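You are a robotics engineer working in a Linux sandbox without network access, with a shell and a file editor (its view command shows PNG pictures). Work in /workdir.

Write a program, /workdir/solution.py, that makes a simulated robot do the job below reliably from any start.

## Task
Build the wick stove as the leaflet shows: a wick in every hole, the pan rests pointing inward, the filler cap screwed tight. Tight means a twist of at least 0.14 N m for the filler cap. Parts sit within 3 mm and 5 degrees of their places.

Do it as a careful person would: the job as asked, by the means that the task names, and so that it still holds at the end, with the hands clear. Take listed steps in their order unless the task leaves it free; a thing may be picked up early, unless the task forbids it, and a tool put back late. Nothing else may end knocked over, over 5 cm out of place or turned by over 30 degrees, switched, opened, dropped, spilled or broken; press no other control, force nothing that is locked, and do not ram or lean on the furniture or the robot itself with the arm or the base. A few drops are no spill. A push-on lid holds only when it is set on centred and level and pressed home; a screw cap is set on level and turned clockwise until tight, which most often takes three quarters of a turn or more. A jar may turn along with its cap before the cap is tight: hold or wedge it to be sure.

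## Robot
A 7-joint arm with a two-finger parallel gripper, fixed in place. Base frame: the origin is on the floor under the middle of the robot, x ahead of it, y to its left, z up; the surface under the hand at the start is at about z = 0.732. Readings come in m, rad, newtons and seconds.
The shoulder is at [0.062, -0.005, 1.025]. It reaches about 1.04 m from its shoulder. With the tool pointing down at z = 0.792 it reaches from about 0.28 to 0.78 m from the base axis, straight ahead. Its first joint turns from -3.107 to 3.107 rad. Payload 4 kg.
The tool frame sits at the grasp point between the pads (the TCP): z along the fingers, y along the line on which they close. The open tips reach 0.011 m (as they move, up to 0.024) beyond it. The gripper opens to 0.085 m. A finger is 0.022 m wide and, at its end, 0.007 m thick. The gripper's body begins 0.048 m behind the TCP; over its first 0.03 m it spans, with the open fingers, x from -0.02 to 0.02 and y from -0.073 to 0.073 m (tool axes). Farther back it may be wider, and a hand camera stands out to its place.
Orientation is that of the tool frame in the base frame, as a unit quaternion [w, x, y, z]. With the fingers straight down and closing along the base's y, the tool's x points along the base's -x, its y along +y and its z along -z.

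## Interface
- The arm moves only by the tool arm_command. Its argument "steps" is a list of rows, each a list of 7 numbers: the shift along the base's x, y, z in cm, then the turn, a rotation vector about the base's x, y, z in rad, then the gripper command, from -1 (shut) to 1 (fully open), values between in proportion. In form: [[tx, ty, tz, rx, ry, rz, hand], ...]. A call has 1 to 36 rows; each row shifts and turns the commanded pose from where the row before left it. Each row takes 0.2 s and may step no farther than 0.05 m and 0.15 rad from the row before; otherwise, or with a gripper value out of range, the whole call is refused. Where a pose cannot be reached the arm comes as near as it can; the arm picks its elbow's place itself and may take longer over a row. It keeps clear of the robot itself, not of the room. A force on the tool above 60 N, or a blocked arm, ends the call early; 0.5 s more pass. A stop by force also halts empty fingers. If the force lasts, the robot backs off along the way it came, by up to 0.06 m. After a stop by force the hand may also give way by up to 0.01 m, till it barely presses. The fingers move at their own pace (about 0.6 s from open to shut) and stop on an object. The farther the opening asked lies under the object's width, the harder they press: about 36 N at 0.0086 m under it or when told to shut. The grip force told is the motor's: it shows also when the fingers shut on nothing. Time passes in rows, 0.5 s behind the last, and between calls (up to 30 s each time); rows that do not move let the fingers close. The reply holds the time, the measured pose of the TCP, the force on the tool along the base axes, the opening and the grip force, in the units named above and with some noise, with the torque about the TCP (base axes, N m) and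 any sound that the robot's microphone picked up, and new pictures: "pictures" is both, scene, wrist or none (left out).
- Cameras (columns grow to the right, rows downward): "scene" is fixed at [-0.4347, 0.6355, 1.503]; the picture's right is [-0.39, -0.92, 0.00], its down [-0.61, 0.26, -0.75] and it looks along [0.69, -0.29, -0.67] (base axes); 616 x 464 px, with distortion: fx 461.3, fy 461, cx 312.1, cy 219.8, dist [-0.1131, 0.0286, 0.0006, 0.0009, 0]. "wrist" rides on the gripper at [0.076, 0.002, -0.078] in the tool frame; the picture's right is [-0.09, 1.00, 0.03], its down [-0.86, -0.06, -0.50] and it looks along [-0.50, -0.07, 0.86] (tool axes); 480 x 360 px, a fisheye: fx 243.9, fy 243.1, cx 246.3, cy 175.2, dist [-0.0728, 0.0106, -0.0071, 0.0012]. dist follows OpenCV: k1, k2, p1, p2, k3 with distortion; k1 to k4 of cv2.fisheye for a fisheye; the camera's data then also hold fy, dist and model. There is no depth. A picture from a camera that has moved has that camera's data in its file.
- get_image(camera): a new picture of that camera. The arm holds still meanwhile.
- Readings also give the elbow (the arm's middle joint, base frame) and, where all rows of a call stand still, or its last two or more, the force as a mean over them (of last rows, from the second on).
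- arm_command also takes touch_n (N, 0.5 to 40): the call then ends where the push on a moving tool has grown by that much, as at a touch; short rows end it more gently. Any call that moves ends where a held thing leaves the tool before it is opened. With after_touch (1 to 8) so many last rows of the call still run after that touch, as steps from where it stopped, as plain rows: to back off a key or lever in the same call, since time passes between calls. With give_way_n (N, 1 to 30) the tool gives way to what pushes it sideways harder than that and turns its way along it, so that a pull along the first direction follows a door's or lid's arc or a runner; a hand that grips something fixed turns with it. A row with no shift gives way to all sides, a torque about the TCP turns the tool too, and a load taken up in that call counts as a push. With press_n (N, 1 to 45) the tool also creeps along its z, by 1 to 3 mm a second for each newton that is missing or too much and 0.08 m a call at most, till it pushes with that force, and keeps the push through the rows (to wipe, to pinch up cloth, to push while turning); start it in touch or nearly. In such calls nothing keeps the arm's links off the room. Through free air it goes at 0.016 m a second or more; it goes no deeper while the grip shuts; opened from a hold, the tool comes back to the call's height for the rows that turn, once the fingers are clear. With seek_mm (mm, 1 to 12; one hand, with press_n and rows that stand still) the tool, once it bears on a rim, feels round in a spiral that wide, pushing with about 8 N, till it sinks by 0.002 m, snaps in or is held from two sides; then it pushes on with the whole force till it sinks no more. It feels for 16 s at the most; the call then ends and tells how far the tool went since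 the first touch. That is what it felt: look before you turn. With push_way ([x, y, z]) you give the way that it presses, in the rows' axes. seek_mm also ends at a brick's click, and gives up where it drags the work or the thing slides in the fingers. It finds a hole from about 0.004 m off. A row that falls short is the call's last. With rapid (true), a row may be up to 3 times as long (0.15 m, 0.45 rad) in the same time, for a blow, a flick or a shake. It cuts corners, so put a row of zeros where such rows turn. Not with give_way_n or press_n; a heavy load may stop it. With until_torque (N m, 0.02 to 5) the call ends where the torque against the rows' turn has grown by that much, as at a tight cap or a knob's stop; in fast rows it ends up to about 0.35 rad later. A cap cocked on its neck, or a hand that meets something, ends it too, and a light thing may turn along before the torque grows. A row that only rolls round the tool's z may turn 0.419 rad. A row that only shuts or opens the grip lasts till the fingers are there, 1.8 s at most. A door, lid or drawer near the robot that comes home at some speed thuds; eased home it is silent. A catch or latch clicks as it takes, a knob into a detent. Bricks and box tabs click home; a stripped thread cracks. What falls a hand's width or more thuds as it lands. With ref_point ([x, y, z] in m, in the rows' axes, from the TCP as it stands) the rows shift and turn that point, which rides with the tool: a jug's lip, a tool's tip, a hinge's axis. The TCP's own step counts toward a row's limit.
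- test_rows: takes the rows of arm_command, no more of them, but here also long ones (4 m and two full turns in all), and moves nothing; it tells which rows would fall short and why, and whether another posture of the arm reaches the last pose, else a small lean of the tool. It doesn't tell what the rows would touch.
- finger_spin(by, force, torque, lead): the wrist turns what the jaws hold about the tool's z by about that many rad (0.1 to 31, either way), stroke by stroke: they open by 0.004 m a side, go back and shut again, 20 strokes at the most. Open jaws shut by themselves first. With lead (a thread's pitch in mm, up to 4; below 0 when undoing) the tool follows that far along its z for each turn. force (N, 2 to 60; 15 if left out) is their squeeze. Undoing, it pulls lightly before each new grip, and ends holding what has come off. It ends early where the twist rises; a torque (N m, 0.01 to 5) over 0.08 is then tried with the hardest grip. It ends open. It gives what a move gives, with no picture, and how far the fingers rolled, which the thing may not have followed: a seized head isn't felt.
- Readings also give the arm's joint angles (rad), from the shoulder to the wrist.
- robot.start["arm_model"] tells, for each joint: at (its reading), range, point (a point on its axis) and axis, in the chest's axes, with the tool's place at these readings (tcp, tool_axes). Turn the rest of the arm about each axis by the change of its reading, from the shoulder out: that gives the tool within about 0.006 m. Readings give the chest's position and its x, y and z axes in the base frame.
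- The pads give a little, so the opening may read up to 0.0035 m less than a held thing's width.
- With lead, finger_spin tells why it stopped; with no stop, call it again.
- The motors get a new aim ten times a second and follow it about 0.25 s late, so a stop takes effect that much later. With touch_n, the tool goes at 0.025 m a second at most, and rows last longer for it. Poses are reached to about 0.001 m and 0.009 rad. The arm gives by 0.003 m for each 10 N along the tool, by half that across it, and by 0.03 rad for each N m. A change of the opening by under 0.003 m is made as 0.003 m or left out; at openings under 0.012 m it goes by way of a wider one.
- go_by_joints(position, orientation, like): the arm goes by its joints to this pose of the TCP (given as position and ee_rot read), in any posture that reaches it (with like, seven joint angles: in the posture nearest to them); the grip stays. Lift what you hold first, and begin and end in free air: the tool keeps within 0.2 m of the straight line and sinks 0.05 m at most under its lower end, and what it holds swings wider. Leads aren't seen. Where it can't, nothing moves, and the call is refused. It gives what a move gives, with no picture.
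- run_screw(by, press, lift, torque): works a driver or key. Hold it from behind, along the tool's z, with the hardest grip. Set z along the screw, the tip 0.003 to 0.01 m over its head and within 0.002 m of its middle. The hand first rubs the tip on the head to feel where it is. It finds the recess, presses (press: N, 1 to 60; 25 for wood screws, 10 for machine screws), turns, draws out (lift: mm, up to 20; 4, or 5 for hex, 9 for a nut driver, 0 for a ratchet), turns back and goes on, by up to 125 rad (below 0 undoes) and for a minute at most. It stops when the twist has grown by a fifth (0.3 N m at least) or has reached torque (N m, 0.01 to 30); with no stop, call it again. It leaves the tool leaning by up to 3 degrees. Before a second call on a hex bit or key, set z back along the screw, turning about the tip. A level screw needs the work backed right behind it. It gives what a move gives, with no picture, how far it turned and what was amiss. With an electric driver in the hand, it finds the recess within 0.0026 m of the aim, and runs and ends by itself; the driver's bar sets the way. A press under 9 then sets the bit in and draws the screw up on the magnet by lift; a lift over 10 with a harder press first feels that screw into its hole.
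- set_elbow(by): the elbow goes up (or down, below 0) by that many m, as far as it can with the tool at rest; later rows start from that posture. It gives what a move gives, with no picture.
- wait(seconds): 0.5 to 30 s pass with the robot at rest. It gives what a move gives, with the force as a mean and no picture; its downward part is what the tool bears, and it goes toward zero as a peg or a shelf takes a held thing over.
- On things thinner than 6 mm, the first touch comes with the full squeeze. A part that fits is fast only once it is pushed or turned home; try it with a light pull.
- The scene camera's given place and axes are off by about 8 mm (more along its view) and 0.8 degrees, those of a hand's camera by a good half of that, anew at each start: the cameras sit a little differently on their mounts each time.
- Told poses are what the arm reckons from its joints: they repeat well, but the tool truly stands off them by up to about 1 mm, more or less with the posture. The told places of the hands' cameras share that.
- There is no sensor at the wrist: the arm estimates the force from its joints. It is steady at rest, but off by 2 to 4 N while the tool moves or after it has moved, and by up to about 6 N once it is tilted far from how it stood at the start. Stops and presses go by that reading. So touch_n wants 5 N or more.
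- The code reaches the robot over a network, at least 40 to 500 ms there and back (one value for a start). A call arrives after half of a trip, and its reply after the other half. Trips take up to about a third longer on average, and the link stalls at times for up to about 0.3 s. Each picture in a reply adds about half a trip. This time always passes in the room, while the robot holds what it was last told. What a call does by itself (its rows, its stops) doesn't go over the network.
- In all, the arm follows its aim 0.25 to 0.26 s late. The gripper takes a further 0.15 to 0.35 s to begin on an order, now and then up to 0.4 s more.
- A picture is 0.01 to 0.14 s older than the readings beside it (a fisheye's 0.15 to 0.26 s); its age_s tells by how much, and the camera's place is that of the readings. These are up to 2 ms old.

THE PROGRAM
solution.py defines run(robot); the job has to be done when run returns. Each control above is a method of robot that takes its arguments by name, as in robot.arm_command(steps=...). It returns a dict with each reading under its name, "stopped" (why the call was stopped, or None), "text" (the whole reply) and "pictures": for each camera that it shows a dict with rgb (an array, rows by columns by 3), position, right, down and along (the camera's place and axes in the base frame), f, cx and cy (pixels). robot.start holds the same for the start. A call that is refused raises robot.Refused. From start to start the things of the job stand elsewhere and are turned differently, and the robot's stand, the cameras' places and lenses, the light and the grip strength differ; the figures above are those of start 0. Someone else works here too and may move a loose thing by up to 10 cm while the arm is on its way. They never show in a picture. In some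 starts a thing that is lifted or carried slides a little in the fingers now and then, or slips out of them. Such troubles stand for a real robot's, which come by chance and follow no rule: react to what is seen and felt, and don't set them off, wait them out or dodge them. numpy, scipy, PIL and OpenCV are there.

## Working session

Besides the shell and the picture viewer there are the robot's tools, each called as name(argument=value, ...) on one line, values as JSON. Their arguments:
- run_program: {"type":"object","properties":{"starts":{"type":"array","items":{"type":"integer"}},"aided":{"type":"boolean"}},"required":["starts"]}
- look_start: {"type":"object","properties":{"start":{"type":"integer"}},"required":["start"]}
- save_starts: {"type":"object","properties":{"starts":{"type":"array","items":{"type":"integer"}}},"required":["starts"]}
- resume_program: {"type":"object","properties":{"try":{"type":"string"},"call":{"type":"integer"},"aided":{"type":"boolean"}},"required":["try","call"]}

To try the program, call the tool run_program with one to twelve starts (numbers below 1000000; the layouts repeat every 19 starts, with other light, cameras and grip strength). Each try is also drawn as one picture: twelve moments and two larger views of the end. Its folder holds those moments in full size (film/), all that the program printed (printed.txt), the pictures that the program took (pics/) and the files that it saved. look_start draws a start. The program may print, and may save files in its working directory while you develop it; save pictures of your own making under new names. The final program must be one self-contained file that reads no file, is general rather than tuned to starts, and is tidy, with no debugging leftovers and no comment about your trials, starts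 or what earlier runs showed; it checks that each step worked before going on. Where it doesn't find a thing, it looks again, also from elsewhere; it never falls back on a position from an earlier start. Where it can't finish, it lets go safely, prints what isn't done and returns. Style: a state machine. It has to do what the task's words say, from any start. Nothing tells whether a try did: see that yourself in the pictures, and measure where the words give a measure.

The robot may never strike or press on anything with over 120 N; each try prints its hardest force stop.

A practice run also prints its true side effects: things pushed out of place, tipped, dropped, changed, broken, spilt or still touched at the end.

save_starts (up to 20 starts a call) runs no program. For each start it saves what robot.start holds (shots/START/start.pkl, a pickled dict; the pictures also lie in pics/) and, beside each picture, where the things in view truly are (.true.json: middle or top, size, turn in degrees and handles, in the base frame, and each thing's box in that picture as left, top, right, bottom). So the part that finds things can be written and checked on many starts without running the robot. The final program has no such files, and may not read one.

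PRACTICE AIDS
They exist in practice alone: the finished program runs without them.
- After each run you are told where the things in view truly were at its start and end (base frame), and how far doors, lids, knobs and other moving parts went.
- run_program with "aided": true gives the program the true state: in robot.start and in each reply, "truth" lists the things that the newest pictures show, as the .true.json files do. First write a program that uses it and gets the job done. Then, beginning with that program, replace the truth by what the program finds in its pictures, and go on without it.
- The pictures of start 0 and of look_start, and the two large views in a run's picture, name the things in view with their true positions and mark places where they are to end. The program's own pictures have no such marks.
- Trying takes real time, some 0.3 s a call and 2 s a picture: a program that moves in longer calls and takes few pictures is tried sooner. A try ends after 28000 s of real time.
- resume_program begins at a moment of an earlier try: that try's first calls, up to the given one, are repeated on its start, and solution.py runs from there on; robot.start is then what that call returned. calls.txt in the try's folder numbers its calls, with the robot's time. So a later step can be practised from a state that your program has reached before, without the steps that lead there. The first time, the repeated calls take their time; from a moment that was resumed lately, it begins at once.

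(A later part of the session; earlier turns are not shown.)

View /tmp/a.png

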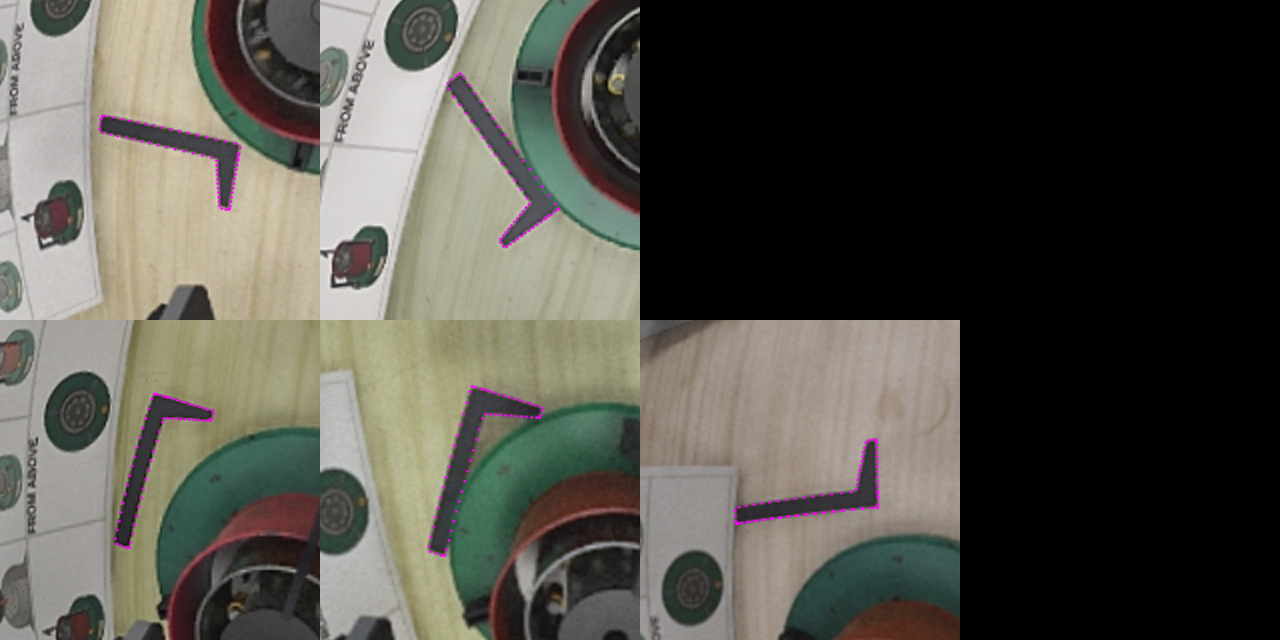

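```bash
cd /workdir; ls; wc -l src/*; cat src/a_head.py src/b_shot.py
```

```text
build.sh
dev
pics
runs
shots
solution.py
src
start0
  143 src/a_head.py
  198 src/b_shot.py
  231 src/c_shape.py
   97 src/d_find.py
  137 src/e_arm.py
   99 src/f_plan.py
  455 src/g_job.py
   61 src/y_debug.py
 1421 total
"""Builds the wick stove in the leaflet's order.

Filler cap, eight wicks, wide sleeve, narrow sleeve, flame spreader, wind shield, three pan rests.
Lengths are in m and angles in rad. The heights of the parts count from the surface they stand on.
"""
from dataclasses import dataclass
from enum import Enum, auto
from functools import cache, cached_property
from itertools import product

import cv2
import numpy as np
from scipy.optimize import least_squares, linear_sum_assignment
from scipy.spatial.transform import Rotation

DEG = np.pi / 180
UP = np.array([0.0, 0.0, 1.0])

# The robot
BENCH_GUESS = 0.731
REACH = 0.712            # farthest wrist from the shoulder that leaves the elbow bent
WRIST = 0.310            # from the wrist back to the TCP
FULL_GAP = 0.085

# The tank: round steps as (radius, top), and its fittings
BODY, SEAT, PLATE, BOSS = (0.114, 0.050), (0.064, 0.062), (0.0455, 0.070), (0.025, 0.080)
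HOLE_RING, HOLE_RADIUS = 0.036, 0.0042
FITTING_RING = 0.0942    # the neck lies on the tank's x axis, the sockets between
NECK_TOP, SOCKET_TOP = 0.066, 0.078
SOCKET_ANGLES = np.array([60, 180, 300]) * DEG
THREAD = 0.0027 / (2 * np.pi)


class Trouble(Exception):
    """A step did not work out."""


# ---------------------------------------------------------------- geometry

def wrap(angle):
    return (angle + np.pi) % (2 * np.pi) - np.pi


def heading(angle):
    """Level unit vectors for the given angles."""
    angle = np.asarray(angle, float)
    return np.stack([np.cos(angle), np.sin(angle), np.zeros_like(angle)], -1)


def bearing(vector):
    return np.arctan2(vector[..., 1], vector[..., 0])


def level_distance(a, b):
    return np.linalg.norm((np.asarray(a) - b)[..., :2], axis=-1)


def at_height(point, z):
    return np.array([point[0], point[1], z])


def turn(rotation_vector):
    return Rotation.from_rotvec(rotation_vector).as_matrix()


def turn_vector(matrix):
    return Rotation.from_matrix(matrix).as_rotvec()


def pointing_down(yaw, pitch=0.0, roll=0.0):
    """Tool axes with the camera looking toward yaw; pitch swings the fingertips that way too."""
    return turn(UP * yaw) @ turn([0, -pitch, 0]) @ turn([roll, 0, 0]) @ np.diag([-1.0, 1.0, -1.0])


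def yaw_of(axes):
    """The turn about the vertical that is left when the tool's lean is taken out."""
    q = Rotation.from_matrix(axes @ np.diag([-1.0, 1.0, -1.0])).as_quat()
    return wrap(2 * np.arctan2(q[2], q[3]))


class Pose:
    """A place and three axes (the columns of R)."""

    def __init__(self, p, R=None):
        self.p = np.array(p, float)
        self.R = np.eye(3) if R is None else np.array(R, float)

    def __matmul__(self, other):
        return Pose(self.p + self.R @ other.p, self.R @ other.R)

    def inverse(self):
        return Pose(-self.R.T @ self.p, self.R.T)

    def apply(self, points):
        return np.asarray(points) @ self.R.T + self.p

    def local(self, points):
        return (np.asarray(points) - self.p) @ self.R

    def shifted(self, by):
        return Pose(self.p + by, self.R)

    def raised_to(self, z):
        return Pose(at_height(self.p, z), self.R)

    @property
    def yaw(self):
        return bearing(self.R[:, 0])

    @property
    def tilt(self):
        return np.arccos(np.clip(self.R[2, 2], -1, 1))


def upright(p, yaw=0.0):
    return Pose(p, turn(UP * yaw))


def tool_pose(reply):
    w, x, y, z = reply["ee_rot"]
    return Pose(reply["position"], Rotation.from_quat([x, y, z, w]).as_matrix())


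def tip_reach(gap):
    """How far the fingertips stand beyond the TCP at this opening."""
    return np.interp(gap, [0, 0.022, 0.05, 0.068, 0.085], [0.024, 0.0235, 0.0205, 0.0167, 0.011])


def hand_boxes(gap):
    """The hand as boxes in the tool frame: rows of (x0, x1, y0, y1, z0, z1)."""
    tip, half = tip_reach(gap), gap / 2
    flare = min(half + 0.034, 0.075)
    finger = [(-0.011, 0.011, half, half + 0.007, tip - 0.038, tip),
              (-0.008, 0.008, half, half + 0.012, tip - 0.038, tip - 0.008),
              (-0.018, 0.018, half * 0.8, half + 0.015, tip - 0.05, tip - 0.035),
              (-0.015, 0.015, half * 0.6, flare, tip - 0.06, tip - 0.04),
              (-0.018, 0.018, half * 0.3, (flare + 0.075) / 2, -0.06, tip - 0.055)]
    other = [(x0, x1, -y1, -y0, z0, z1) for x0, x1, y0, y1, z0, z1 in finger]
    body = [(-0.02, 0.02, -0.075, 0.075, -0.10, -0.048), (-0.045, 0.045, -0.045, 0.045, -0.20, -0.078)]
    camera = [(0.045, 0.108, -0.028, 0.028, -0.14, -0.062)]
    return np.array(finger + other + body + camera)


# ---------------------------------------------------------------- pictures

def sample(image, uv):
    """The image's values at the pixels uv, of any shape; zero outside."""
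    flat = np.asarray(uv, np.float32).reshape(-1, 2)
    padded = np.zeros((-(-len(flat) // 1024) * 1024, 2), np.float32)
    padded[:len(flat)] = flat
    values = cv2.remap(image, padded.reshape(-1, 1024, 2), None, cv2.INTER_LINEAR)
    return values.reshape((len(padded),) + image.shape[2:])[:len(flat)].reshape(uv.shape[:-1] + image.shape[2:])


def blur(image, sigma):
    return cv2.GaussianBlur(image, (0, 0), sigma)


def edge_tensor(rgb):
    """Per pixel: the colour gradient's tensor (xx, xy, yy), scaled by the strongest edge nearby."""
    smooth = np.sqrt(blur(rgb, 0.7) + 8)
    gx, gy = cv2.Sobel(smooth, -1, 1, 0) / 8, cv2.Sobel(smooth, -1, 0, 1) / 8
    tensor = np.dstack([(gx * gx).sum(2), (gx * gy).sum(2), (gy * gy).sum(2)])
    strongest = blur(cv2.dilate(np.sqrt(tensor[..., 0] + tensor[..., 2]), np.ones((5, 5), np.uint8)), 1.5)
    return tensor / ((strongest + 0.3) ** 2)[..., None]


class Shot:
    """A picture with its camera, and the pose of the hand that carried the camera."""

    def __init__(self, picture, tool=None, gap=None, white=(1, 1, 1)):
        self.rgb = (picture["rgb"] / np.asarray(white)).astype(np.float32)
        self.grey = self.rgb.mean(2)
        u, _, vt = np.linalg.svd(np.array([picture["right"], picture["down"], picture["along"]]).T)
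        self.told = self.camera = Pose(picture["position"], u @ vt)
        self.focal = np.array([picture["f"], picture.get("fy", picture["f"])])
        self.centre = np.array([picture["cx"], picture["cy"]])
        self.dist = np.array(picture.get("dist", np.zeros(5)), float)
        self.fisheye = picture.get("model") == "fisheye"
        self.tool, self.gap = tool, gap

    def correct(self, mount):
        """Moves the camera from its told place by the measured error of its mount."""
        self.camera = self.told @ Pose(mount[:3], turn(mount[3:]))
        return self

    def project(self, points):
        q = self.camera.local(points)
        r = np.hypot(q[..., 0], q[..., 1]) + 1e-9
        if self.fisheye:
            angle = np.minimum(np.arctan2(r, q[..., 2]), 1.5)
            bent = angle * np.polyval(np.r_[self.dist[3::-1], 1], angle * angle)
            return q[..., :2] * (bent / r)[..., None] * self.focal + self.centre
        depth = np.maximum(q[..., 2], r / 1.2)
        x, y = q[..., 0] / depth, q[..., 1] / depth
        k1, k2, p1, p2, k3 = self.dist
        r2 = x * x + y * y
        gain = 1 + r2 * (k1 + r2 * (k2 + r2 * k3))
        xy = np.stack([x * gain + 2 * p1 * x * y + p2 * (r2 + 2 * x * x),
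                       y * gain + p1 * (r2 + 2 * y * y) + 2 * p2 * x * y], -1)
        return xy * self.focal + self.centre

    @cached_property
    def clear(self):
        """1 where the picture shows the room, 0 on the hand and outside the lens."""
        mask = np.ones(self.grey.shape, np.uint8)
        if self.fisheye:
            lit = cv2.convexHull(np.argwhere(blur(self.grey, 1.5) > 35)[:, ::-1].astype(np.int32))
            mask = cv2.erode(cv2.fillConvexPoly(mask * 0, lit, 1), np.ones((7, 7), np.uint8))
        mask[:2] = mask[-2:] = mask[:, :2] = mask[:, -2:] = 0
        if self.tool is not None:
            for x0, x1, y0, y1, z0, z1 in hand_boxes(self.gap)[:-2]:
                corners = np.stack(np.meshgrid([x0, x1], np.linspace(y0, y1, 4), [z0, z1]), -1).reshape(-1, 3)
                outline = cv2.convexHull(self.project(self.tool.apply(corners)).round().astype(np.int32))
                cv2.fillConvexPoly(mask, outline, 0)
        return cv2.erode(mask, np.ones((3, 3), np.uint8)).astype(np.float32)

    @cached_property
    def grey_level(self):
        return np.median(self.grey[self.clear > 0])

    @cached_property
    def edges(self):
        return edge_tensor(self.rgb) * self.clear[..., None]

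    def shows(self, points):
        return sample(self.clear, self.project(points)) > 0.99

    def colours(self, points):
        """The colours at these places, and whether they are in view."""
        uv = self.project(points)
        return sample(self.rgb, uv), sample(self.clear, uv) > 0.99


def level_grid(centre, half, step):
    """A square of points on the level through centre; columns run along x, rows along y."""
    line = np.arange(-round(half / step), round(half / step) + 1) * step
    x, y = np.meshgrid(line, line)
    return np.stack([x, y, np.zeros_like(x)], -1) + centre


def disc_kernel(inner, outer, step):
    """A filter that takes the mean over a ring."""
    r = np.linalg.norm(level_grid(np.zeros(3), outer + step, step), axis=-1)
    weight = np.clip((outer - r) / step + 0.5, 0, 1) * (np.clip((r - inner) / step + 0.5, 0, 1) if inner else 1)
    return (weight / weight.sum()).astype(np.float32)


def ring_mean(image, inner, outer, step):
    return cv2.filter2D(image.astype(np.float32), -1, disc_kernel(inner, outer, step), borderType=cv2.BORDER_CONSTANT)


def greenness(rgb):
    red, green, blue = np.moveaxis(rgb, -1, 0)
    return np.clip((green - np.maximum(red, 0.9 * blue)) / (green + 10) * 8 - 0.4, 0, 1)


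# ---------------------------------------------------------------- the tank

def spot_tank(shot, centre, half):
    """Finds the green ring around the burner near centre, which lies on the tank's top."""
    step = 0.003
    grid = level_grid(centre, half + BODY[0], step)
    rgb, seen = shot.colours(grid)
    green = greenness(rgb) * seen
    score = ring_mean(green, SEAT[0] + 0.004, BODY[0] - 0.003, step) - ring_mean(green, 0, SEAT[0] - 0.008, step)
    score -= 0.5 * ring_mean(green, BODY[0] + 0.005, BODY[0] + 0.03, step)
    best = np.unravel_index(score.argmax(), score.shape)
    return grid[best] if score[best] > 0.25 else None


def hole_places(tank):
    return tank.apply(HOLE_RING * heading(np.arange(8) * 45 * DEG) + UP * PLATE[1])


def hole_centre(shot, guess):
    """The middle of the dark round hole near guess, on guess's level; None if there is no whole one."""
    step = 0.0003
    for _ in range(3):
        grid = level_grid(guess, 0.008, step)
        rgb, seen = shot.colours(grid)
        grey, r = rgb.mean(-1), level_distance(grid, guess)
        dark, light = np.percentile(grey[r < 0.004], 20), np.median(grey[(r > 0.0055) & (r < 0.007)])
        if not seen[r < 0.007].all() or dark > 0.6 * light:
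            return None
        weight = np.clip((0.65 - (grey - dark) / (light - dark)) / 0.4, 0, 1) * (r < 0.0062)
        guess = (grid * weight[..., None]).sum((0, 1)) / weight.sum()
    spread = np.cov((grid - guess)[..., :2].reshape(-1, 2).T, aweights=weight.ravel())
    small, large = 2 * np.sqrt(np.linalg.eigvalsh(spread))
    return guess if 0.0033 < small and large < 0.005 and large < 1.13 * small else None


def hole_sightings(shot, tank):
    """Pairs of hole number and pixel for the open holes that the picture shows."""
    centres = [hole_centre(shot, place) for place in hole_places(tank)]
    return [(i, shot.project(c)) for i, c in enumerate(centres) if c is not None]


def match_holes(shot, tank, half):
    """Shifts and turns tank, by less than half the holes' spacing, until its holes lie on those in the picture."""
    step = 0.0007
    grid = level_grid(tank.p + UP * PLATE[1], half + HOLE_RING + 0.012, step)
    rgb, seen = shot.colours(grid)
    light = np.log(rgb.mean(-1) + 10)
    dark = (ring_mean(light, 0.0055, 0.008, step) - ring_mean(light, 0, 0.003, step)) * seen
    dark = blur(np.clip(dark, 0, 1).astype(np.float32), 0.0008 / step)
    shifts = level_grid(np.zeros(3), half, step).reshape(-1, 1, 1, 3)
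    turns = np.arange(-22, 23, 1.0) * DEG
    spots = shifts + HOLE_RING * heading(tank.yaw + turns[:, None] + np.arange(8) * 45 * DEG)
    score = sample(dark, spots[..., :2] / step + len(grid) // 2).mean(-1)
    i, j = np.unravel_index(score.argmax(), score.shape)
    return upright(tank.p + shifts[i, 0, 0], tank.yaw + turns[j]) if score[i, j] > 0.2 else None


def fit_mount(sightings, tank, mount):
    """Fits the error of the camera's mount and the tank's pose to holes seen from several sides."""
    def misses(x):
        holes = hole_places(upright(x[6:9], x[9]))
        rows = [shot.correct(x[:6]).project(holes[[i for i, _ in seen]]) - [uv for _, uv in seen]
                for shot, seen in sightings]
        return np.r_[np.concatenate(rows).ravel(), x[:3] / 0.01, x[3:6] / 0.02]
    fit = least_squares(misses, np.r_[mount, tank.p, tank.yaw], x_scale=0.01, loss="soft_l1", f_scale=0.5)
    return fit.x[:6], upright(fit.x[6:9], fit.x[9]), np.abs(misses(fit.x)).mean()


def face_neck(shots, tank, step):
    """Turns tank by whole steps until its sockets and its neck lie where the pictures show them."""
    def score(pose):
        neck = pose.apply(FITTING_RING * heading(0.0) + UP * NECK_TOP + level_grid(np.zeros(3), 0.006, 0.003))
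        along = FITTING_RING + np.linspace(-0.008, 0.008, 7)[:, None, None]
        sockets = pose.apply(along * heading(SOCKET_ANGLES) + UP * SOCKET_TOP)
        votes = []
        for shot in shots:
            rgb, seen = shot.colours(sockets)
            votes += list((1 - greenness(rgb))[seen] * (rgb.mean(-1)[seen] < 80))
            rgb, seen = shot.colours(neck)
            votes += list(1 - greenness(rgb)[seen][::3])
        return np.mean(votes)
    return max((upright(tank.p, tank.yaw + angle) for angle in np.arange(0, 2 * np.pi, step)), key=score)
```

```bash
cd /workdir; cat src/c_shape.py src/d_find.py
```

```text
# ---------------------------------------------------------------- shapes

def strokes(a, b, spacing=0.004):
    """Points along the line from a to b, each with the line's direction."""
    a, b = np.asarray(a, float), np.asarray(b, float)
    length = np.linalg.norm(b - a)
    count = int(np.clip(length / spacing, 2, 16))
    points = a + (b - a) * ((np.arange(count) + 0.5) / count)[:, None]
    return np.hstack([points, np.tile((b - a) / length, (count, 1))])


class Ring:
    """An upright tube, a cylinder where it has no inner radius, or a mere circle where it has no height."""

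    def __init__(self, outer, bottom, top, inner=0.0, at=(0, 0, 0), rims=None):
        self.outer, self.bottom, self.top, self.inner, self.at = outer, bottom, top, inner, np.array(at)
        self.rims = rims or {(r, z) for r in (outer, inner) for z in (bottom, top) if r}

    def distance(self, points):
        r = np.hypot(points[..., 0] - self.at[0], points[..., 1] - self.at[1])
        across = np.maximum(r - self.outer, self.inner - r) if self.inner else r - self.outer
        along = np.maximum(points[..., 2] - self.top, self.bottom - points[..., 2])
        return np.where((across > 0) & (along > 0), np.hypot(across, along), np.maximum(across, along))

    def edges(self, eye):
        rows = []
        for radius, z in self.rims:
            angles = np.linspace(0, 2 * np.pi, int(np.clip(radius / 0.0007, 12, 56)), endpoint=False)
            rows.append(np.hstack([self.at + radius * heading(angles) + UP * z, heading(angles + np.pi / 2)]))
        away = level_distance(eye, self.at)
        if self.top - self.bottom > 0.005 and away > 1.3 * self.outer + 0.1 * abs(eye[2] - self.top):
            for side in (-1, 1):
                flank = self.at + self.outer * heading(bearing(eye - self.at) + side * np.arccos(self.outer / away))
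                rows.append(strokes(flank + UP * self.bottom, flank + UP * self.top))
        return np.vstack(rows)


class Tube(Ring):
    """A thin wall with a rolled bead at either end."""

    def __init__(self, radius, height, bead):
        super().__init__(radius + 0.0002, bead, height - bead, radius - 0.002)
        self.radius, self.bead, self.rims = radius, bead, [(radius, self.bottom), (radius, self.top)]

    def edges(self, eye):
        rows = super().edges(eye)
        rims, flanks = rows[rows[:, 5] == 0], rows[rows[:, 5] != 0]
        aside = np.cross(rims[:, 3:], eye - rims[:, :3])
        aside = np.hstack([self.bead * aside / np.linalg.norm(aside, axis=1, keepdims=True), 0 * aside])
        return np.vstack([rims + aside, rims - aside, flanks])


class Slab:
    """A dark, flat piece: convex corners (x, z), counterclockwise, and a thickness along y."""

    def __init__(self, corners, thickness, yaw=0.0):
        self.corners, self.half, self.axes = np.array(corners), thickness / 2, turn(UP * yaw)
        sides = np.roll(self.corners, -1, 0) - self.corners
        self.normals = sides[:, ::-1] * [1, -1] / np.linalg.norm(sides, axis=1, keepdims=True)
        self.offsets = (self.normals * self.corners).sum(1)

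    def distance(self, points):
        points = points @ self.axes
        return np.maximum((points[..., ::2] @ self.normals.T - self.offsets).max(-1), np.abs(points[..., 1]) - self.half)

    def edges(self, eye):
        front, back = (np.insert(self.corners, 1, y, 1) @ self.axes.T for y in (-self.half, self.half))
        pairs = [*zip(front, np.roll(front, 1, 0)), *zip(back, np.roll(back, 1, 0)), *zip(front, back)]
        return np.vstack([strokes(a, b) for a, b in pairs])


class Thing:
    """Something on the bench: its kind and where it is."""

    def __init__(self, kind, pose):
        self.kind, self.pose = kind, pose

    def distance(self, points):
        return self.kind.distance(self.pose.local(points))

    @property
    def middle(self):
        return self.pose.apply(UP * self.kind.height / 2)


class Kind:
    """A kind of thing: its pieces, its size, and tints: pairs of a colour test and spots that should pass it.

    Where it waits in a rack, foot is the height of its lower end and rack that of the rack's top.
    """

    def __init__(self, name, pieces, radius, height, tints=(), foot=0.0, rack=0.0):
        self.name, self.pieces, self.radius, self.height = name, pieces, radius, height
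        self.tints, self.foot, self.rack = tints, foot, rack

    def distance(self, points):
        return np.min([piece.distance(points) for piece in self.pieces], 0)

    def outline(self, pose, eye, others=()):
        """The edges that show from eye: points and directions, in the thing's own frame."""
        eye = pose.local(eye)
        rows = [piece.edges(eye) for piece in self.pieces]
        dark = np.concatenate([np.full(len(r), isinstance(piece, Slab)) for r, piece in zip(rows, self.pieces)])
        rows = np.vstack(rows)
        rays = eye - rows[:, :3]
        rays /= np.linalg.norm(rays, axis=1, keepdims=True)
        for piece in self.pieces:
            if isinstance(piece, Slab):
                keep = ~dark | (piece.distance(rows[:, :3] - 0.001 * rays) > -1e-5)
                rows, rays, dark = rows[keep], rays[keep], dark[keep]
        paths = rows[:, None, :3] + rays[:, None] * np.arange(0.001, 0.16, 0.002)[:, None]
        shown = np.ones(len(rows), bool)
        for piece in self.pieces:
            if isinstance(piece, Slab) or piece.top > piece.bottom:
                shown[shown] = piece.distance(paths[shown]).min(1) > -2e-5
        paths = pose.apply(paths)
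        for other in others:
            near = shown & (level_distance(paths[:, ::8], other.middle).min(1) < other.kind.radius + 0.02)
            if near.any():
                shown[near] = other.distance(paths[near]).min(1) > -0.0005
        return rows[shown, :3], rows[shown, 3:]


def darkness(rgb):
    return np.clip((0.8 - rgb.mean(-1)) / 0.25, 0, 1) * (1 - greenness(100 * rgb))


def brassiness(rgb):
    return np.clip((0.72 - rgb[..., 2] / (rgb[..., :2].mean(-1) + 0.02)) / 0.2, 0, 1) * (rgb[..., 0] > 0.85 * rgb[..., 1])


def redness(rgb):
    return np.clip(((rgb[..., 0] - rgb[..., 1]) / (rgb[..., 0] + 0.05) - 0.15) / 0.2, 0, 1)


def paleness(rgb):
    return np.clip((rgb.min(-1) - 0.45) / 0.25, 0, 1) * np.clip((rgb.min(-1) / (rgb.max(-1) + 0.02) - 0.6) / 0.15, 0, 1)


def circle(radius, z, count=8):
    return radius * heading(np.arange(count) * 2 * np.pi / count) + UP * z


def box(x0, x1, z0, z1):
    return [(x0, z0), (x1, z0), (x1, z1), (x0, z1)]


TANK = Kind("tank", [
    Ring(0.114, 0, 0.0485, rims=[(0.114, 0.0485)]),
    Ring(0.0625, 0.050, 0.061, rims=[(0.0625, 0.061), (0.0645, 0.050)]),
    Ring(0.0435, 0.061, 0.070, rims=[(0.0435, 0.070), (0.046, 0.062)]),
    Ring(0.0228, 0.070, 0.080, rims=[(0.0228, 0.080), (0.0252, 0.071)]),
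    Ring(0.011, 0.050, NECK_TOP, at=FITTING_RING * heading(0.0), rims=[(0.011, NECK_TOP), (0.007, NECK_TOP)]),
    *(Ring(HOLE_RADIUS, PLATE[1], PLATE[1], at=place) for place in circle(HOLE_RING, 0)),
    *(Slab(box(FITTING_RING - 0.011, FITTING_RING + 0.011, 0.050, SOCKET_TOP), 0.011, a) for a in SOCKET_ANGLES)],
    0.114, 0.080)
CAP = Kind("filler cap", [Ring(0.015, 0, 0.015, rims=[(0.0143, 0.016), (0.015, 0)])],
           0.015, 0.016, [(brassiness, circle(0.008, 0.014))])
WICK = Kind("wick", [Ring(0.004, 0.0505, 0.058), Ring(0.0058, 0.028, 0.0505), Ring(0.004, 0, 0.028)],
            0.0058, 0.058, [(brassiness, circle(0.004, 0.036, 6)), (paleness, circle(0.001, 0.057, 3))], foot=0.006, rack=0.034)
WIDE = Kind("wide sleeve", [Tube(0.0473, 0.085, 0.0007)], 0.048, 0.085)
NARROW = Kind("narrow sleeve", [Tube(0.0268, 0.090, 0.0007)], 0.028, 0.090)
SHIELD = Kind("wind shield", [Tube(0.0667, 0.095, 0.0008)], 0.0675, 0.095, [(redness, circle(0.066, 0.05, 16))])
SPREADER = Kind("flame spreader", [Ring(0.007, 0.011, 0.0245), Ring(0.030, 0.008, 0.011), Ring(0.025, 0, 0.008)],
                0.030, 0.025, [(darkness, circle(0.02, 0.011))])
REST_SPOTS = np.array([(0, 0, z) for z in np.linspace(0.04, 0.135, 8)] + [(x, 0, 0.139) for x in np.linspace(0.01, 0.047, 6)])
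REST = Kind("pan rest", [Slab(box(-0.0075, 0.0075, 0, 0.143), 0.005),
                         Slab([(0.0075, 0.125), (0.0505, 0.135), (0.0505, 0.143), (0, 0.143), (0, 0.125)], 0.005)],
            0.051, 0.143, [(darkness, REST_SPOTS)], foot=0.0057, rack=0.031)
BOTTLE = Kind("bottle", [Ring(0.012, 0.085, 0.109, rims=[(0.012, 0.109)]), Ring(0.0195, 0, 0.085, rims=[(0.0195, 0)])],
              0.02, 0.109, [(brassiness, circle(0.007, 0.109))])
RACK = Kind("rack", [Ring(0.04, 0, 0.03)], 0.04, 0.03)


# ---------------------------------------------------------------- matching shapes to pictures

class Match:
    """Rates poses of a thing, close to a first guess, by how well its edges lie on those in the pictures."""

    def __init__(self, kind, pose, shots, others=(), floor=0.0, most=1000):
        self.pose, self.views, share = pose, [], 0.0
        for shot in shots:
            if not shot.shows(pose.apply([circle(kind.radius, z) for z in (0, kind.height)])).any():
                continue
            points, along = kind.outline(pose, shot.camera.p, others)
            above = np.flatnonzero(pose.apply(points)[:, 2] > floor)
            chosen = above[np.linspace(0, len(above) - 1, min(len(above), most)).astype(int)]
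            points, along = points[chosen], along[chosen]
            uv = shot.project(pose.apply(points))
            step = shot.project(pose.apply(points + 0.001 * along)) - uv
            length = np.linalg.norm(step, axis=-1)
            keep = shot.shows(pose.apply(points))
            if keep.sum() >= 8:
                share += keep.mean()
                x, y = (step / length[:, None])[keep].T
                self.views.append((shot, points[keep], np.stack([y * y, -2 * x * y, x * x], -1), length[keep] / length.max()))
        self.weight = sum(weights.sum() for *_, weights in self.views)
        self.trust = share / (share + 0.4)

    def rate(self, shifts, spins, pivot):
        """Scores from 0 to 1 for the guess turned about pivot by each of spins, and shifted."""
        total = np.zeros(len(shifts))
        for shot, points, across, weights in self.views:
            moved = (self.pose.apply(points) - pivot) @ spins.transpose(0, 2, 1) + (pivot + shifts)[:, None]
            tensor = sample(shot.edges, shot.project(moved))
            strength = 2 * (tensor[..., :3] * across).sum(-1) - tensor[..., 0] - tensor[..., 2]
            total += np.sqrt(np.maximum(strength, 0)) @ weights
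        return total / (self.weight + 1e-9)

    def best(self, freedom, pivot=None, rounds=8, count=120, caution=0.002):
        """The best pose and its score. Each row of freedom is a likely move: a shift and a rotation vector."""
        pivot = self.pose.apply(UP * self.kind.height) if pivot is None else pivot
        random = np.random.default_rng(0)
        mean, spread = np.zeros(len(freedom)), np.eye(len(freedom))
        for _ in range(rounds):
            tries = np.vstack([mean, random.multivariate_normal(mean, spread, count)])
            moves = tries @ freedom
            scores = self.rate(moves[:, :3], turn(moves[:, 3:]), pivot)
            order = np.argsort(caution * (tries ** 2).sum(1) - scores)
            mean, elite = tries[order[:3]].mean(0), tries[order[:count // 8]]
            spread = 0.8 * np.cov(elite.T) + 0.2 * spread
        move = moves[order[0]]
        R = turn(move[3:])
        return Pose(pivot + R @ (self.pose.p - pivot) + move[:3], R @ self.pose.R), scores[order[0]]


def freedom(level, height=0.0, lean=0.0, yaw=0.0):
    sizes = np.array([level, level, height, lean, lean, yaw])
    return np.diag(sizes)[sizes > 0]


# ---------------------------------------------------------------- finding things

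def tint_of(kind, pose, shots):
    """How well the colours on the thing agree with its kind, from 0 to 1."""
    def agreement(test, spots):
        values = [test(rgb / shot.grey_level)[seen] for shot in shots for rgb, seen in [shot.colours(pose.apply(spots))]]
        return np.concatenate(values + [[0.5]]).mean()
    return min((agreement(*tint) for tint in kind.tints), default=1.0)


def peaks(score, count, apart):
    """The indices of the highest values that lie at least so many cells apart."""
    score, found = score.astype(np.float32), []
    for _ in range(count):
        found.append(np.unravel_index(score.argmax(), score.shape))
        cv2.circle(score, (int(found[-1][1]), int(found[-1][0])), int(apart), -9.0, -1)
    return found


def lying_poses(kind, step):
    """The ways in which a part may lie on its side over the origin, at turns a step apart."""
    sides, lift = ([(90, 0, 0), (-90, 0, 0)], 0.0025) if kind is REST else ([(0, -90, 0)], kind.radius)
    axes = [turn(UP * yaw) @ turn(np.array(side) * DEG) for side in sides for yaw in np.arange(0, 2 * np.pi, step)]
    return [Pose(UP * lift - R[:, 2] * kind.height / 2, R) for R in axes]


def nearest_shots(shots, point, count):
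    near = [shot for shot in shots if level_distance(shot.camera.p, point) < 0.3 and shot.shows(point)]
    return sorted(near, key=lambda shot: level_distance(shot.tool.p, point))[:count]


def scan(kind, poses, shots, centre, half, floor, count):
    """Slides each of the poses over the level through centre, tile by tile, and keeps the best fits."""
    step = 0.002 if len(poses) == 1 else 0.003
    shifts, guesses = level_grid(np.zeros(3), 0.04, step), []
    for tile in level_grid(centre, half, 0.08).reshape(-1, 3):
        near = nearest_shots(shots, tile, 3 if len(poses) == 1 else 2)
        for pose in poses if near else []:
            match = Match(kind, pose.shifted(tile), near, floor=floor, most=40)
            scores = match.rate(shifts.reshape(-1, 3), np.eye(3)[None], tile).reshape(shifts.shape[:2]) * match.trust
            guesses += [(scores[i], match.pose.shifted(shifts[i])) for i in peaks(scores, 1 + 6 // len(poses), 0.01 / step)]
    return [pose for _, pose in sorted(guesses, key=lambda guess: -guess[0])[:count]]


def rest_guesses(shots, centre, half, count):
    """Poses at which a pan rest may stand: a thin, dark post with a dark arm at its top."""
    thin = []
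    for shot in shots:
        light = np.log(blur(shot.rgb.max(2), 0.7) + 5)
        darker = cv2.morphologyEx(light, cv2.MORPH_BLACKHAT, np.ones((31, 31), np.uint8))
        thin.append(blur(np.clip(darker / 0.3 - 0.4, 0, 1) * darkness(shot.rgb / shot.grey_level), 1.0))

    def votes(points):
        total = seen = 0
        for shot, image in zip(shots, thin):
            uv = shot.project(points)
            weight = sample(shot.clear, uv) * (level_distance(points, shot.camera.p) < 0.35)
            misses = ((1 - sample(image, uv)) * weight).mean(-1)
            total, seen = total + weight.mean(-1) - 2 * misses, seen + weight.mean(-1)
        return total / (seen + 1)

    step = 0.003
    grid = level_grid(centre, half, step)
    posts = votes(grid[..., None, :] + UP * np.linspace(0.04, 0.135, 5)[:, None])
    yaws = np.arange(0, 360, 5) * DEG
    leaning = np.array([turn(UP * yaw) @ turn([0, 1.5 * DEG, 0]) for yaw in yaws])
    guesses = []
    for index in peaks(posts, count, 0.02 / step):
        feet = level_grid(grid[index], 0.008, 0.002).reshape(-1, 1, 1, 3)
        score = votes(feet + REST_SPOTS @ leaning.transpose(0, 2, 1))
        i, j = np.unravel_index(score.argmax(), score.shape)
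        guesses.append(Pose(feet[i, 0, 0], leaning[j]))
    return guesses


def find(kind, shots, centre, half, count, lying=False):
    """Things of this kind on the level through centre and within half of it: (rating, thing), the best first."""
    floor = centre[2] + (0 if lying else kind.rack) - 0.001
    if lying:
        guesses = scan(kind, lying_poses(kind, min(0.012 / kind.height, 0.2)), shots, centre, half, floor, 60)
        free = freedom(0.0015, 0.001, 0.02, 0.05)
    elif kind is REST:
        guesses, free = rest_guesses(shots, centre + UP * kind.foot, half, 24), freedom(0.0015, 0, 0.01, 0.05)
    else:
        guesses, free = scan(kind, [Pose(UP * kind.foot)], shots, centre, half, floor, 20 + 5 * count), freedom(0.0015)
    found = []
    for guess in guesses:
        middle = Thing(kind, guess).middle
        near = nearest_shots(shots, middle, 5)
        match = Match(kind, guess, near, floor=floor)
        pose, score = match.best(free, middle, rounds=6, count=64)
        found.append((score * match.trust * (0.6 + 0.4 * tint_of(kind, pose, near)), Thing(kind, pose)))
    kept = []
    for rating, thing in sorted(found, key=lambda pair: -pair[0]):
        if all(level_distance(thing.middle, other.middle) > min(2 * kind.radius, 0.03) for _, other in kept):
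            kept.append((rating, thing))
    return kept
```

```bash
cd /workdir; cat src/e_arm.py src/f_plan.py
```

```text
# ---------------------------------------------------------------- the arm

class Arm:
    """Moves the tool between poses and keeps the newest readings."""

    def __init__(self, robot):
        self.robot = robot
        self.shoulder = np.array(robot.start["chest position"]) + robot.start["arm_model"]["point"][1]
        self.mount, self.white = np.zeros(6), np.ones(3)
        self.pivot = np.zeros(3)     # in the tool frame: what stays on its way when the tool has to lean
        self.opening = FULL_GAP
        self.take(robot.start)

    def take(self, reply):
        self.reply, self.pose, self.gap = reply, tool_pose(reply), reply["finger_gap"]
        return reply

    def azimuth(self, point):
        return bearing(np.asarray(point) - self.shoulder)

    def stretch(self, pose):
        return np.linalg.norm(pose.p - WRIST * pose.R[:, 2] - self.shoulder)

    def twist(self, pose):
        """The last joint's angle, near enough: 0 with the camera on the far side, +-pi at its ends."""
        return wrap(yaw_of(pose.R) - self.azimuth(pose.p - WRIST * pose.R[:, 2]) - np.pi)

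    def allowed(self, point, yaw):
        """The yaw nearest to this one that keeps the last joint off its ends, with the tool above point."""
        far = self.azimuth(point) + np.pi
        return far + np.clip(wrap(yaw - far), -150 * DEG, 150 * DEG)

    def within_reach(self, pose, pivot=None):
        """The pose, leaned outward about a pivot as far as it takes to reach it."""
        pivot = pose.apply(self.pivot) if pivot is None else pivot
        axis = heading(self.azimuth(pivot) - np.pi / 2)
        for lean in np.arange(0, 60, 0.5) * DEG:
            R = turn(axis * lean)
            leaned = Pose(pivot + R @ (pose.p - pivot), R @ pose.R)
            if self.stretch(leaned) <= REACH:
                return leaned
        raise Trouble("a pose is out of reach")

    def send(self, rows, **options):
        hand = float(np.clip(2 * self.opening / FULL_GAP - 1, -1, 1))
        steps = [[float(v) for v in row] + [hand] for row in rows]
        options.setdefault("pictures", "none")
        return self.take(self.robot.arm_command(steps=steps, **options))

    def rest(self, rows, **options):
        return self.send(np.zeros((rows, 6)), **options)

    def grip(self, opening):
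        self.opening = opening
        return self.rest(4)

    def rows_through(self, poses):
        chain = [self.pose] + poses
        return [np.r_[(b.p - a.p) * 100, turn_vector(b.R @ a.R.T)] for a, b in zip(chain, chain[1:])]

    def line(self, goal, step=0.02, **options):
        """One call along the straight line to goal. Tells why it stopped early, if it did."""
        shift, spin = goal.p - self.pose.p, turn_vector(goal.R @ self.pose.R.T)
        count = int(np.clip(np.ceil(max(np.linalg.norm(shift) / step, np.linalg.norm(spin) / 0.1)), 1, 36))
        return self.send([np.r_[shift * 100, spin] / count] * count, **options)["stopped"]

    def settle(self, goal, within=0.0005):
        """Small moves until the tool stands at goal."""
        for _ in range(3):
            if (np.linalg.norm((goal.p - self.pose.p) * [1, 1, 0.5]) < within
                    and np.linalg.norm(turn_vector(goal.R @ self.pose.R.T)) < 0.006):
                break
            if self.line(goal):
                raise Trouble("the arm was stopped: " + self.reply["stopped"])

    def sweep(self, start, twist, goal):
        """Poses on the way round the shoulder, with the wrist turning the way that its range allows."""
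        def describe(pose, twist):
            azimuth, yaw = self.azimuth(pose.p), yaw_of(pose.R)
            relative = twist + wrap(yaw - azimuth - np.pi - twist)
            lean = turn_vector(turn(-UP * azimuth) @ pose.R @ pointing_down(yaw).T @ turn(UP * azimuth))
            return np.r_[azimuth, level_distance(pose.p, self.shoulder), pose.p[2], relative, lean]
        a, b = describe(start, twist), describe(goal, self.twist(goal))
        span = max(np.linalg.norm((b - a)[:3] * [max(a[1], b[1]), 1, 1]) / 0.01,
                   (abs((b - a)[0] + (b - a)[3]) + np.linalg.norm((b - a)[4:])) / 0.03)
        poses = []
        for t in np.linspace(0, 1, int(span) + 2)[1:]:
            azimuth, radius, z, relative, *lean = a + (b - a) * t
            R = turn(UP * azimuth) @ turn(lean) @ pointing_down(relative + np.pi)
            poses.append(self.within_reach(Pose(at_height(self.shoulder + radius * heading(azimuth), z), R)))
        return poses

    def route(self, goal, height):
        """Closely spaced poses: up to height, round to above goal, and down to it."""
        twist = self.twist(self.pose)
        twist += 2 * np.pi * round((self.reply["joint angles"][6] - twist) / (2 * np.pi))
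        top = max(height, min(self.pose.p[2], goal.p[2]))
        first, second = self.pose.raised_to(max(top, self.pose.p[2])), goal.raised_to(max(top, goal.p[2]))
        up = [self.within_reach(self.pose.raised_to(z)) for z in np.arange(self.pose.p[2], first.p[2], 0.01)[1:]]
        down = [self.within_reach(goal.raised_to(z)) for z in np.arange(goal.p[2], second.p[2], 0.01)[::-1]]
        return up, self.sweep(first, twist, second), down

    def follow(self, route):
        poses, last = [], self.pose
        for leg in route:
            for pose, following in zip(leg, leg[1:] + [None]):
                if (following is None or np.linalg.norm(following.p - last.p) > 0.042
                        or np.linalg.norm(turn_vector(following.R @ last.R.T)) > 0.135):
                    poses.append(pose)
                    last = pose
        while poses:
            if not self.near(poses[0]):
                self.line(poses[0])
            stopped = self.send(self.rows_through(poses[:36]))["stopped"]
            if stopped:
                raise Trouble("the arm was stopped: " + stopped)
            poses = poses[36:]
        if not self.near(last, 0.006, 0.04):
            self.line(last)
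            if not self.near(last, 0.01, 0.06):
                raise Trouble("the arm fell short")

    def near(self, pose, distance=0.049, angle=0.147):
        return (np.linalg.norm(pose.p - self.pose.p) < distance
                and np.linalg.norm(turn_vector(pose.R @ self.pose.R.T)) < angle)

    def view(self, target, aim, yaw, pitch=0.0, roll=0.0):
        """The tool's pose that has target at aim, a point in the tool frame."""
        R = pointing_down(yaw, pitch, roll)
        return self.within_reach(Pose(target - R @ aim, R), target)

    def shoot(self):
        """A picture by the hand's camera, once the hand is at rest."""
        reply = self.rest(1, pictures="wrist")
        return Shot(reply["pictures"]["wrist"], self.pose, self.gap, self.white).correct(self.mount)


# ---------------------------------------------------------------- the steps, and how to hold their parts

@dataclass
class Hold:
    """A way for the fingers to take a kind of part, in the part's frame."""
    width: float                     # the opening with the part between the pads
    opening: float                   # on the way in
    release: float                   # on the way out
    low: float                       # the height of the fingertips' lowest corner
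    inset: float                     # from the fingertips' end to the middle of the contact
    places: tuple = ((0, 0),)        # where that middle may lie: (x, y)
    yaws: tuple = (0,)
    cost: float = 0.0


HOLDS = {CAP: [Hold(0.030, 0.048, 0.040, 0.004, 0.006)],
         WICK: [Hold(0.012, 0.028, 0.018, 0.0405, 0.006)],
         WIDE: [Hold(0.0035, 0.018, 0.014, 0.063, 0.010, ((0, -0.0468), (0, 0.0468)))],
         NARROW: [Hold(0.056, 0.072, 0.064, 0.071, 0.009)],
         SPREADER: [Hold(0.014, 0.032, 0.026, 0.013, 0.006)],
         SHIELD: [Hold(0.003, 0.018, 0.012, 0.077, 0.009, ((0, -0.066), (0, 0.066)))],
         REST: [Hold(0.005, 0.022, 0.018, 0.107, 0.018, yaws=(0, np.pi)),
                Hold(0.058, 0.074, 0.068, 0.119, 0.014, ((0.0215, 0),), (np.pi / 2, -np.pi / 2), cost=2.0)]}


@dataclass
class Grip:
    """A hold at one slant of the fingers, with the tool's pose in the part's frame."""
    hold: Hold
    pitch: float
    pose: Pose

    @property
    def cost(self):
        return self.hold.cost + 2.5 * abs(self.pitch) + 2 * self.pitch ** 2


@dataclass
class Step:
    """A part and its seat: in the tank's frame, or in the base frame where the part is only set down."""
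    name: str
    kind: Kind
    seat: Pose
    entry: float         # how far above its seat the part meets the tank
    hover: float         # how far above its seat it is lined up
    final: bool = True


def leaflet():
    return [Step("filler cap", CAP, upright(FITTING_RING * heading(0.0) + UP * 0.0614), 0.0046, 0.020),
            *(Step(f"wick {i + 1}", WICK, upright(place), 0.028, 0.040) for i, place in enumerate(circle(HOLE_RING, 0.042))),
            Step("wide sleeve", WIDE, upright(UP * 0.060), 0.010, 0.052),
            Step("narrow sleeve", NARROW, upright(UP * 0.070), 0.010, 0.087),
            Step("flame spreader", SPREADER, upright(UP * 0.152), 0.008, 0.022),
            Step("wind shield", SHIELD, upright(UP * 0.052), 0.010, 0.075),
            *(Step(f"pan rest {i + 1}", REST, upright(FITTING_RING * heading(angle) + UP * 0.051, angle + np.pi), 0.027, 0.040)
              for i, angle in enumerate(SOCKET_ANGLES))]


def grips(kind):
    """All the ways to hold a part, the plainest first."""
    found = []
    for hold in HOLDS[kind]:
        for pitch, yaw, place in product(np.arange(-40, 41, 5) * DEG, hold.yaws, hold.places):
            R = pointing_down(yaw, pitch)
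            contact = np.array([*place, hold.low + 0.011 * abs(np.sin(pitch)) + hold.inset * np.cos(pitch)])
            found.append(Grip(hold, pitch, Pose(contact - (tip_reach(hold.width) - hold.inset) * R[:, 2], R)))
    return sorted(found, key=lambda grip: grip.cost)


def turns(kind):
    """The turns about its axis that leave a part as it is."""
    return [upright(np.zeros(3), yaw) for yaw in ([0] if kind is REST else np.arange(0, 360, 15) * DEG)]


@cache
def hand_points(gap):
    """Points all over the hand, in the tool frame."""
    points = []
    for limits in hand_boxes(gap).reshape(-1, 3, 2):
        spacing = 0.007 if limits[2, 1] > -0.02 else 0.013
        grid = np.stack(np.meshgrid(*(np.linspace(a, b, int((b - a) / spacing) + 2) for a, b in limits)), -1)
        points.append(grid[((grid == limits[:, 0]) | (grid == limits[:, 1])).any(-1)])
    return np.vstack(points)


def body_points(kind):
    """Points on the edges of a part, in its own frame."""
    return np.vstack([piece.edges(np.array([1.0, 0, 0]))[:, :3] for piece in kind.pieces])


def clearances(points, things):
    """How near each thing comes to the points; what is far away counts as 0.05."""
    gaps = np.full(len(things), 0.05)
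    for i, thing in enumerate(things):
        size = np.hypot(thing.kind.radius, thing.kind.height / 2) + 0.03
        near = points[((points - thing.middle) ** 2).sum(1) < size ** 2]
        gaps[i] = thing.distance(near).min(initial=0.05)
    return gaps
```

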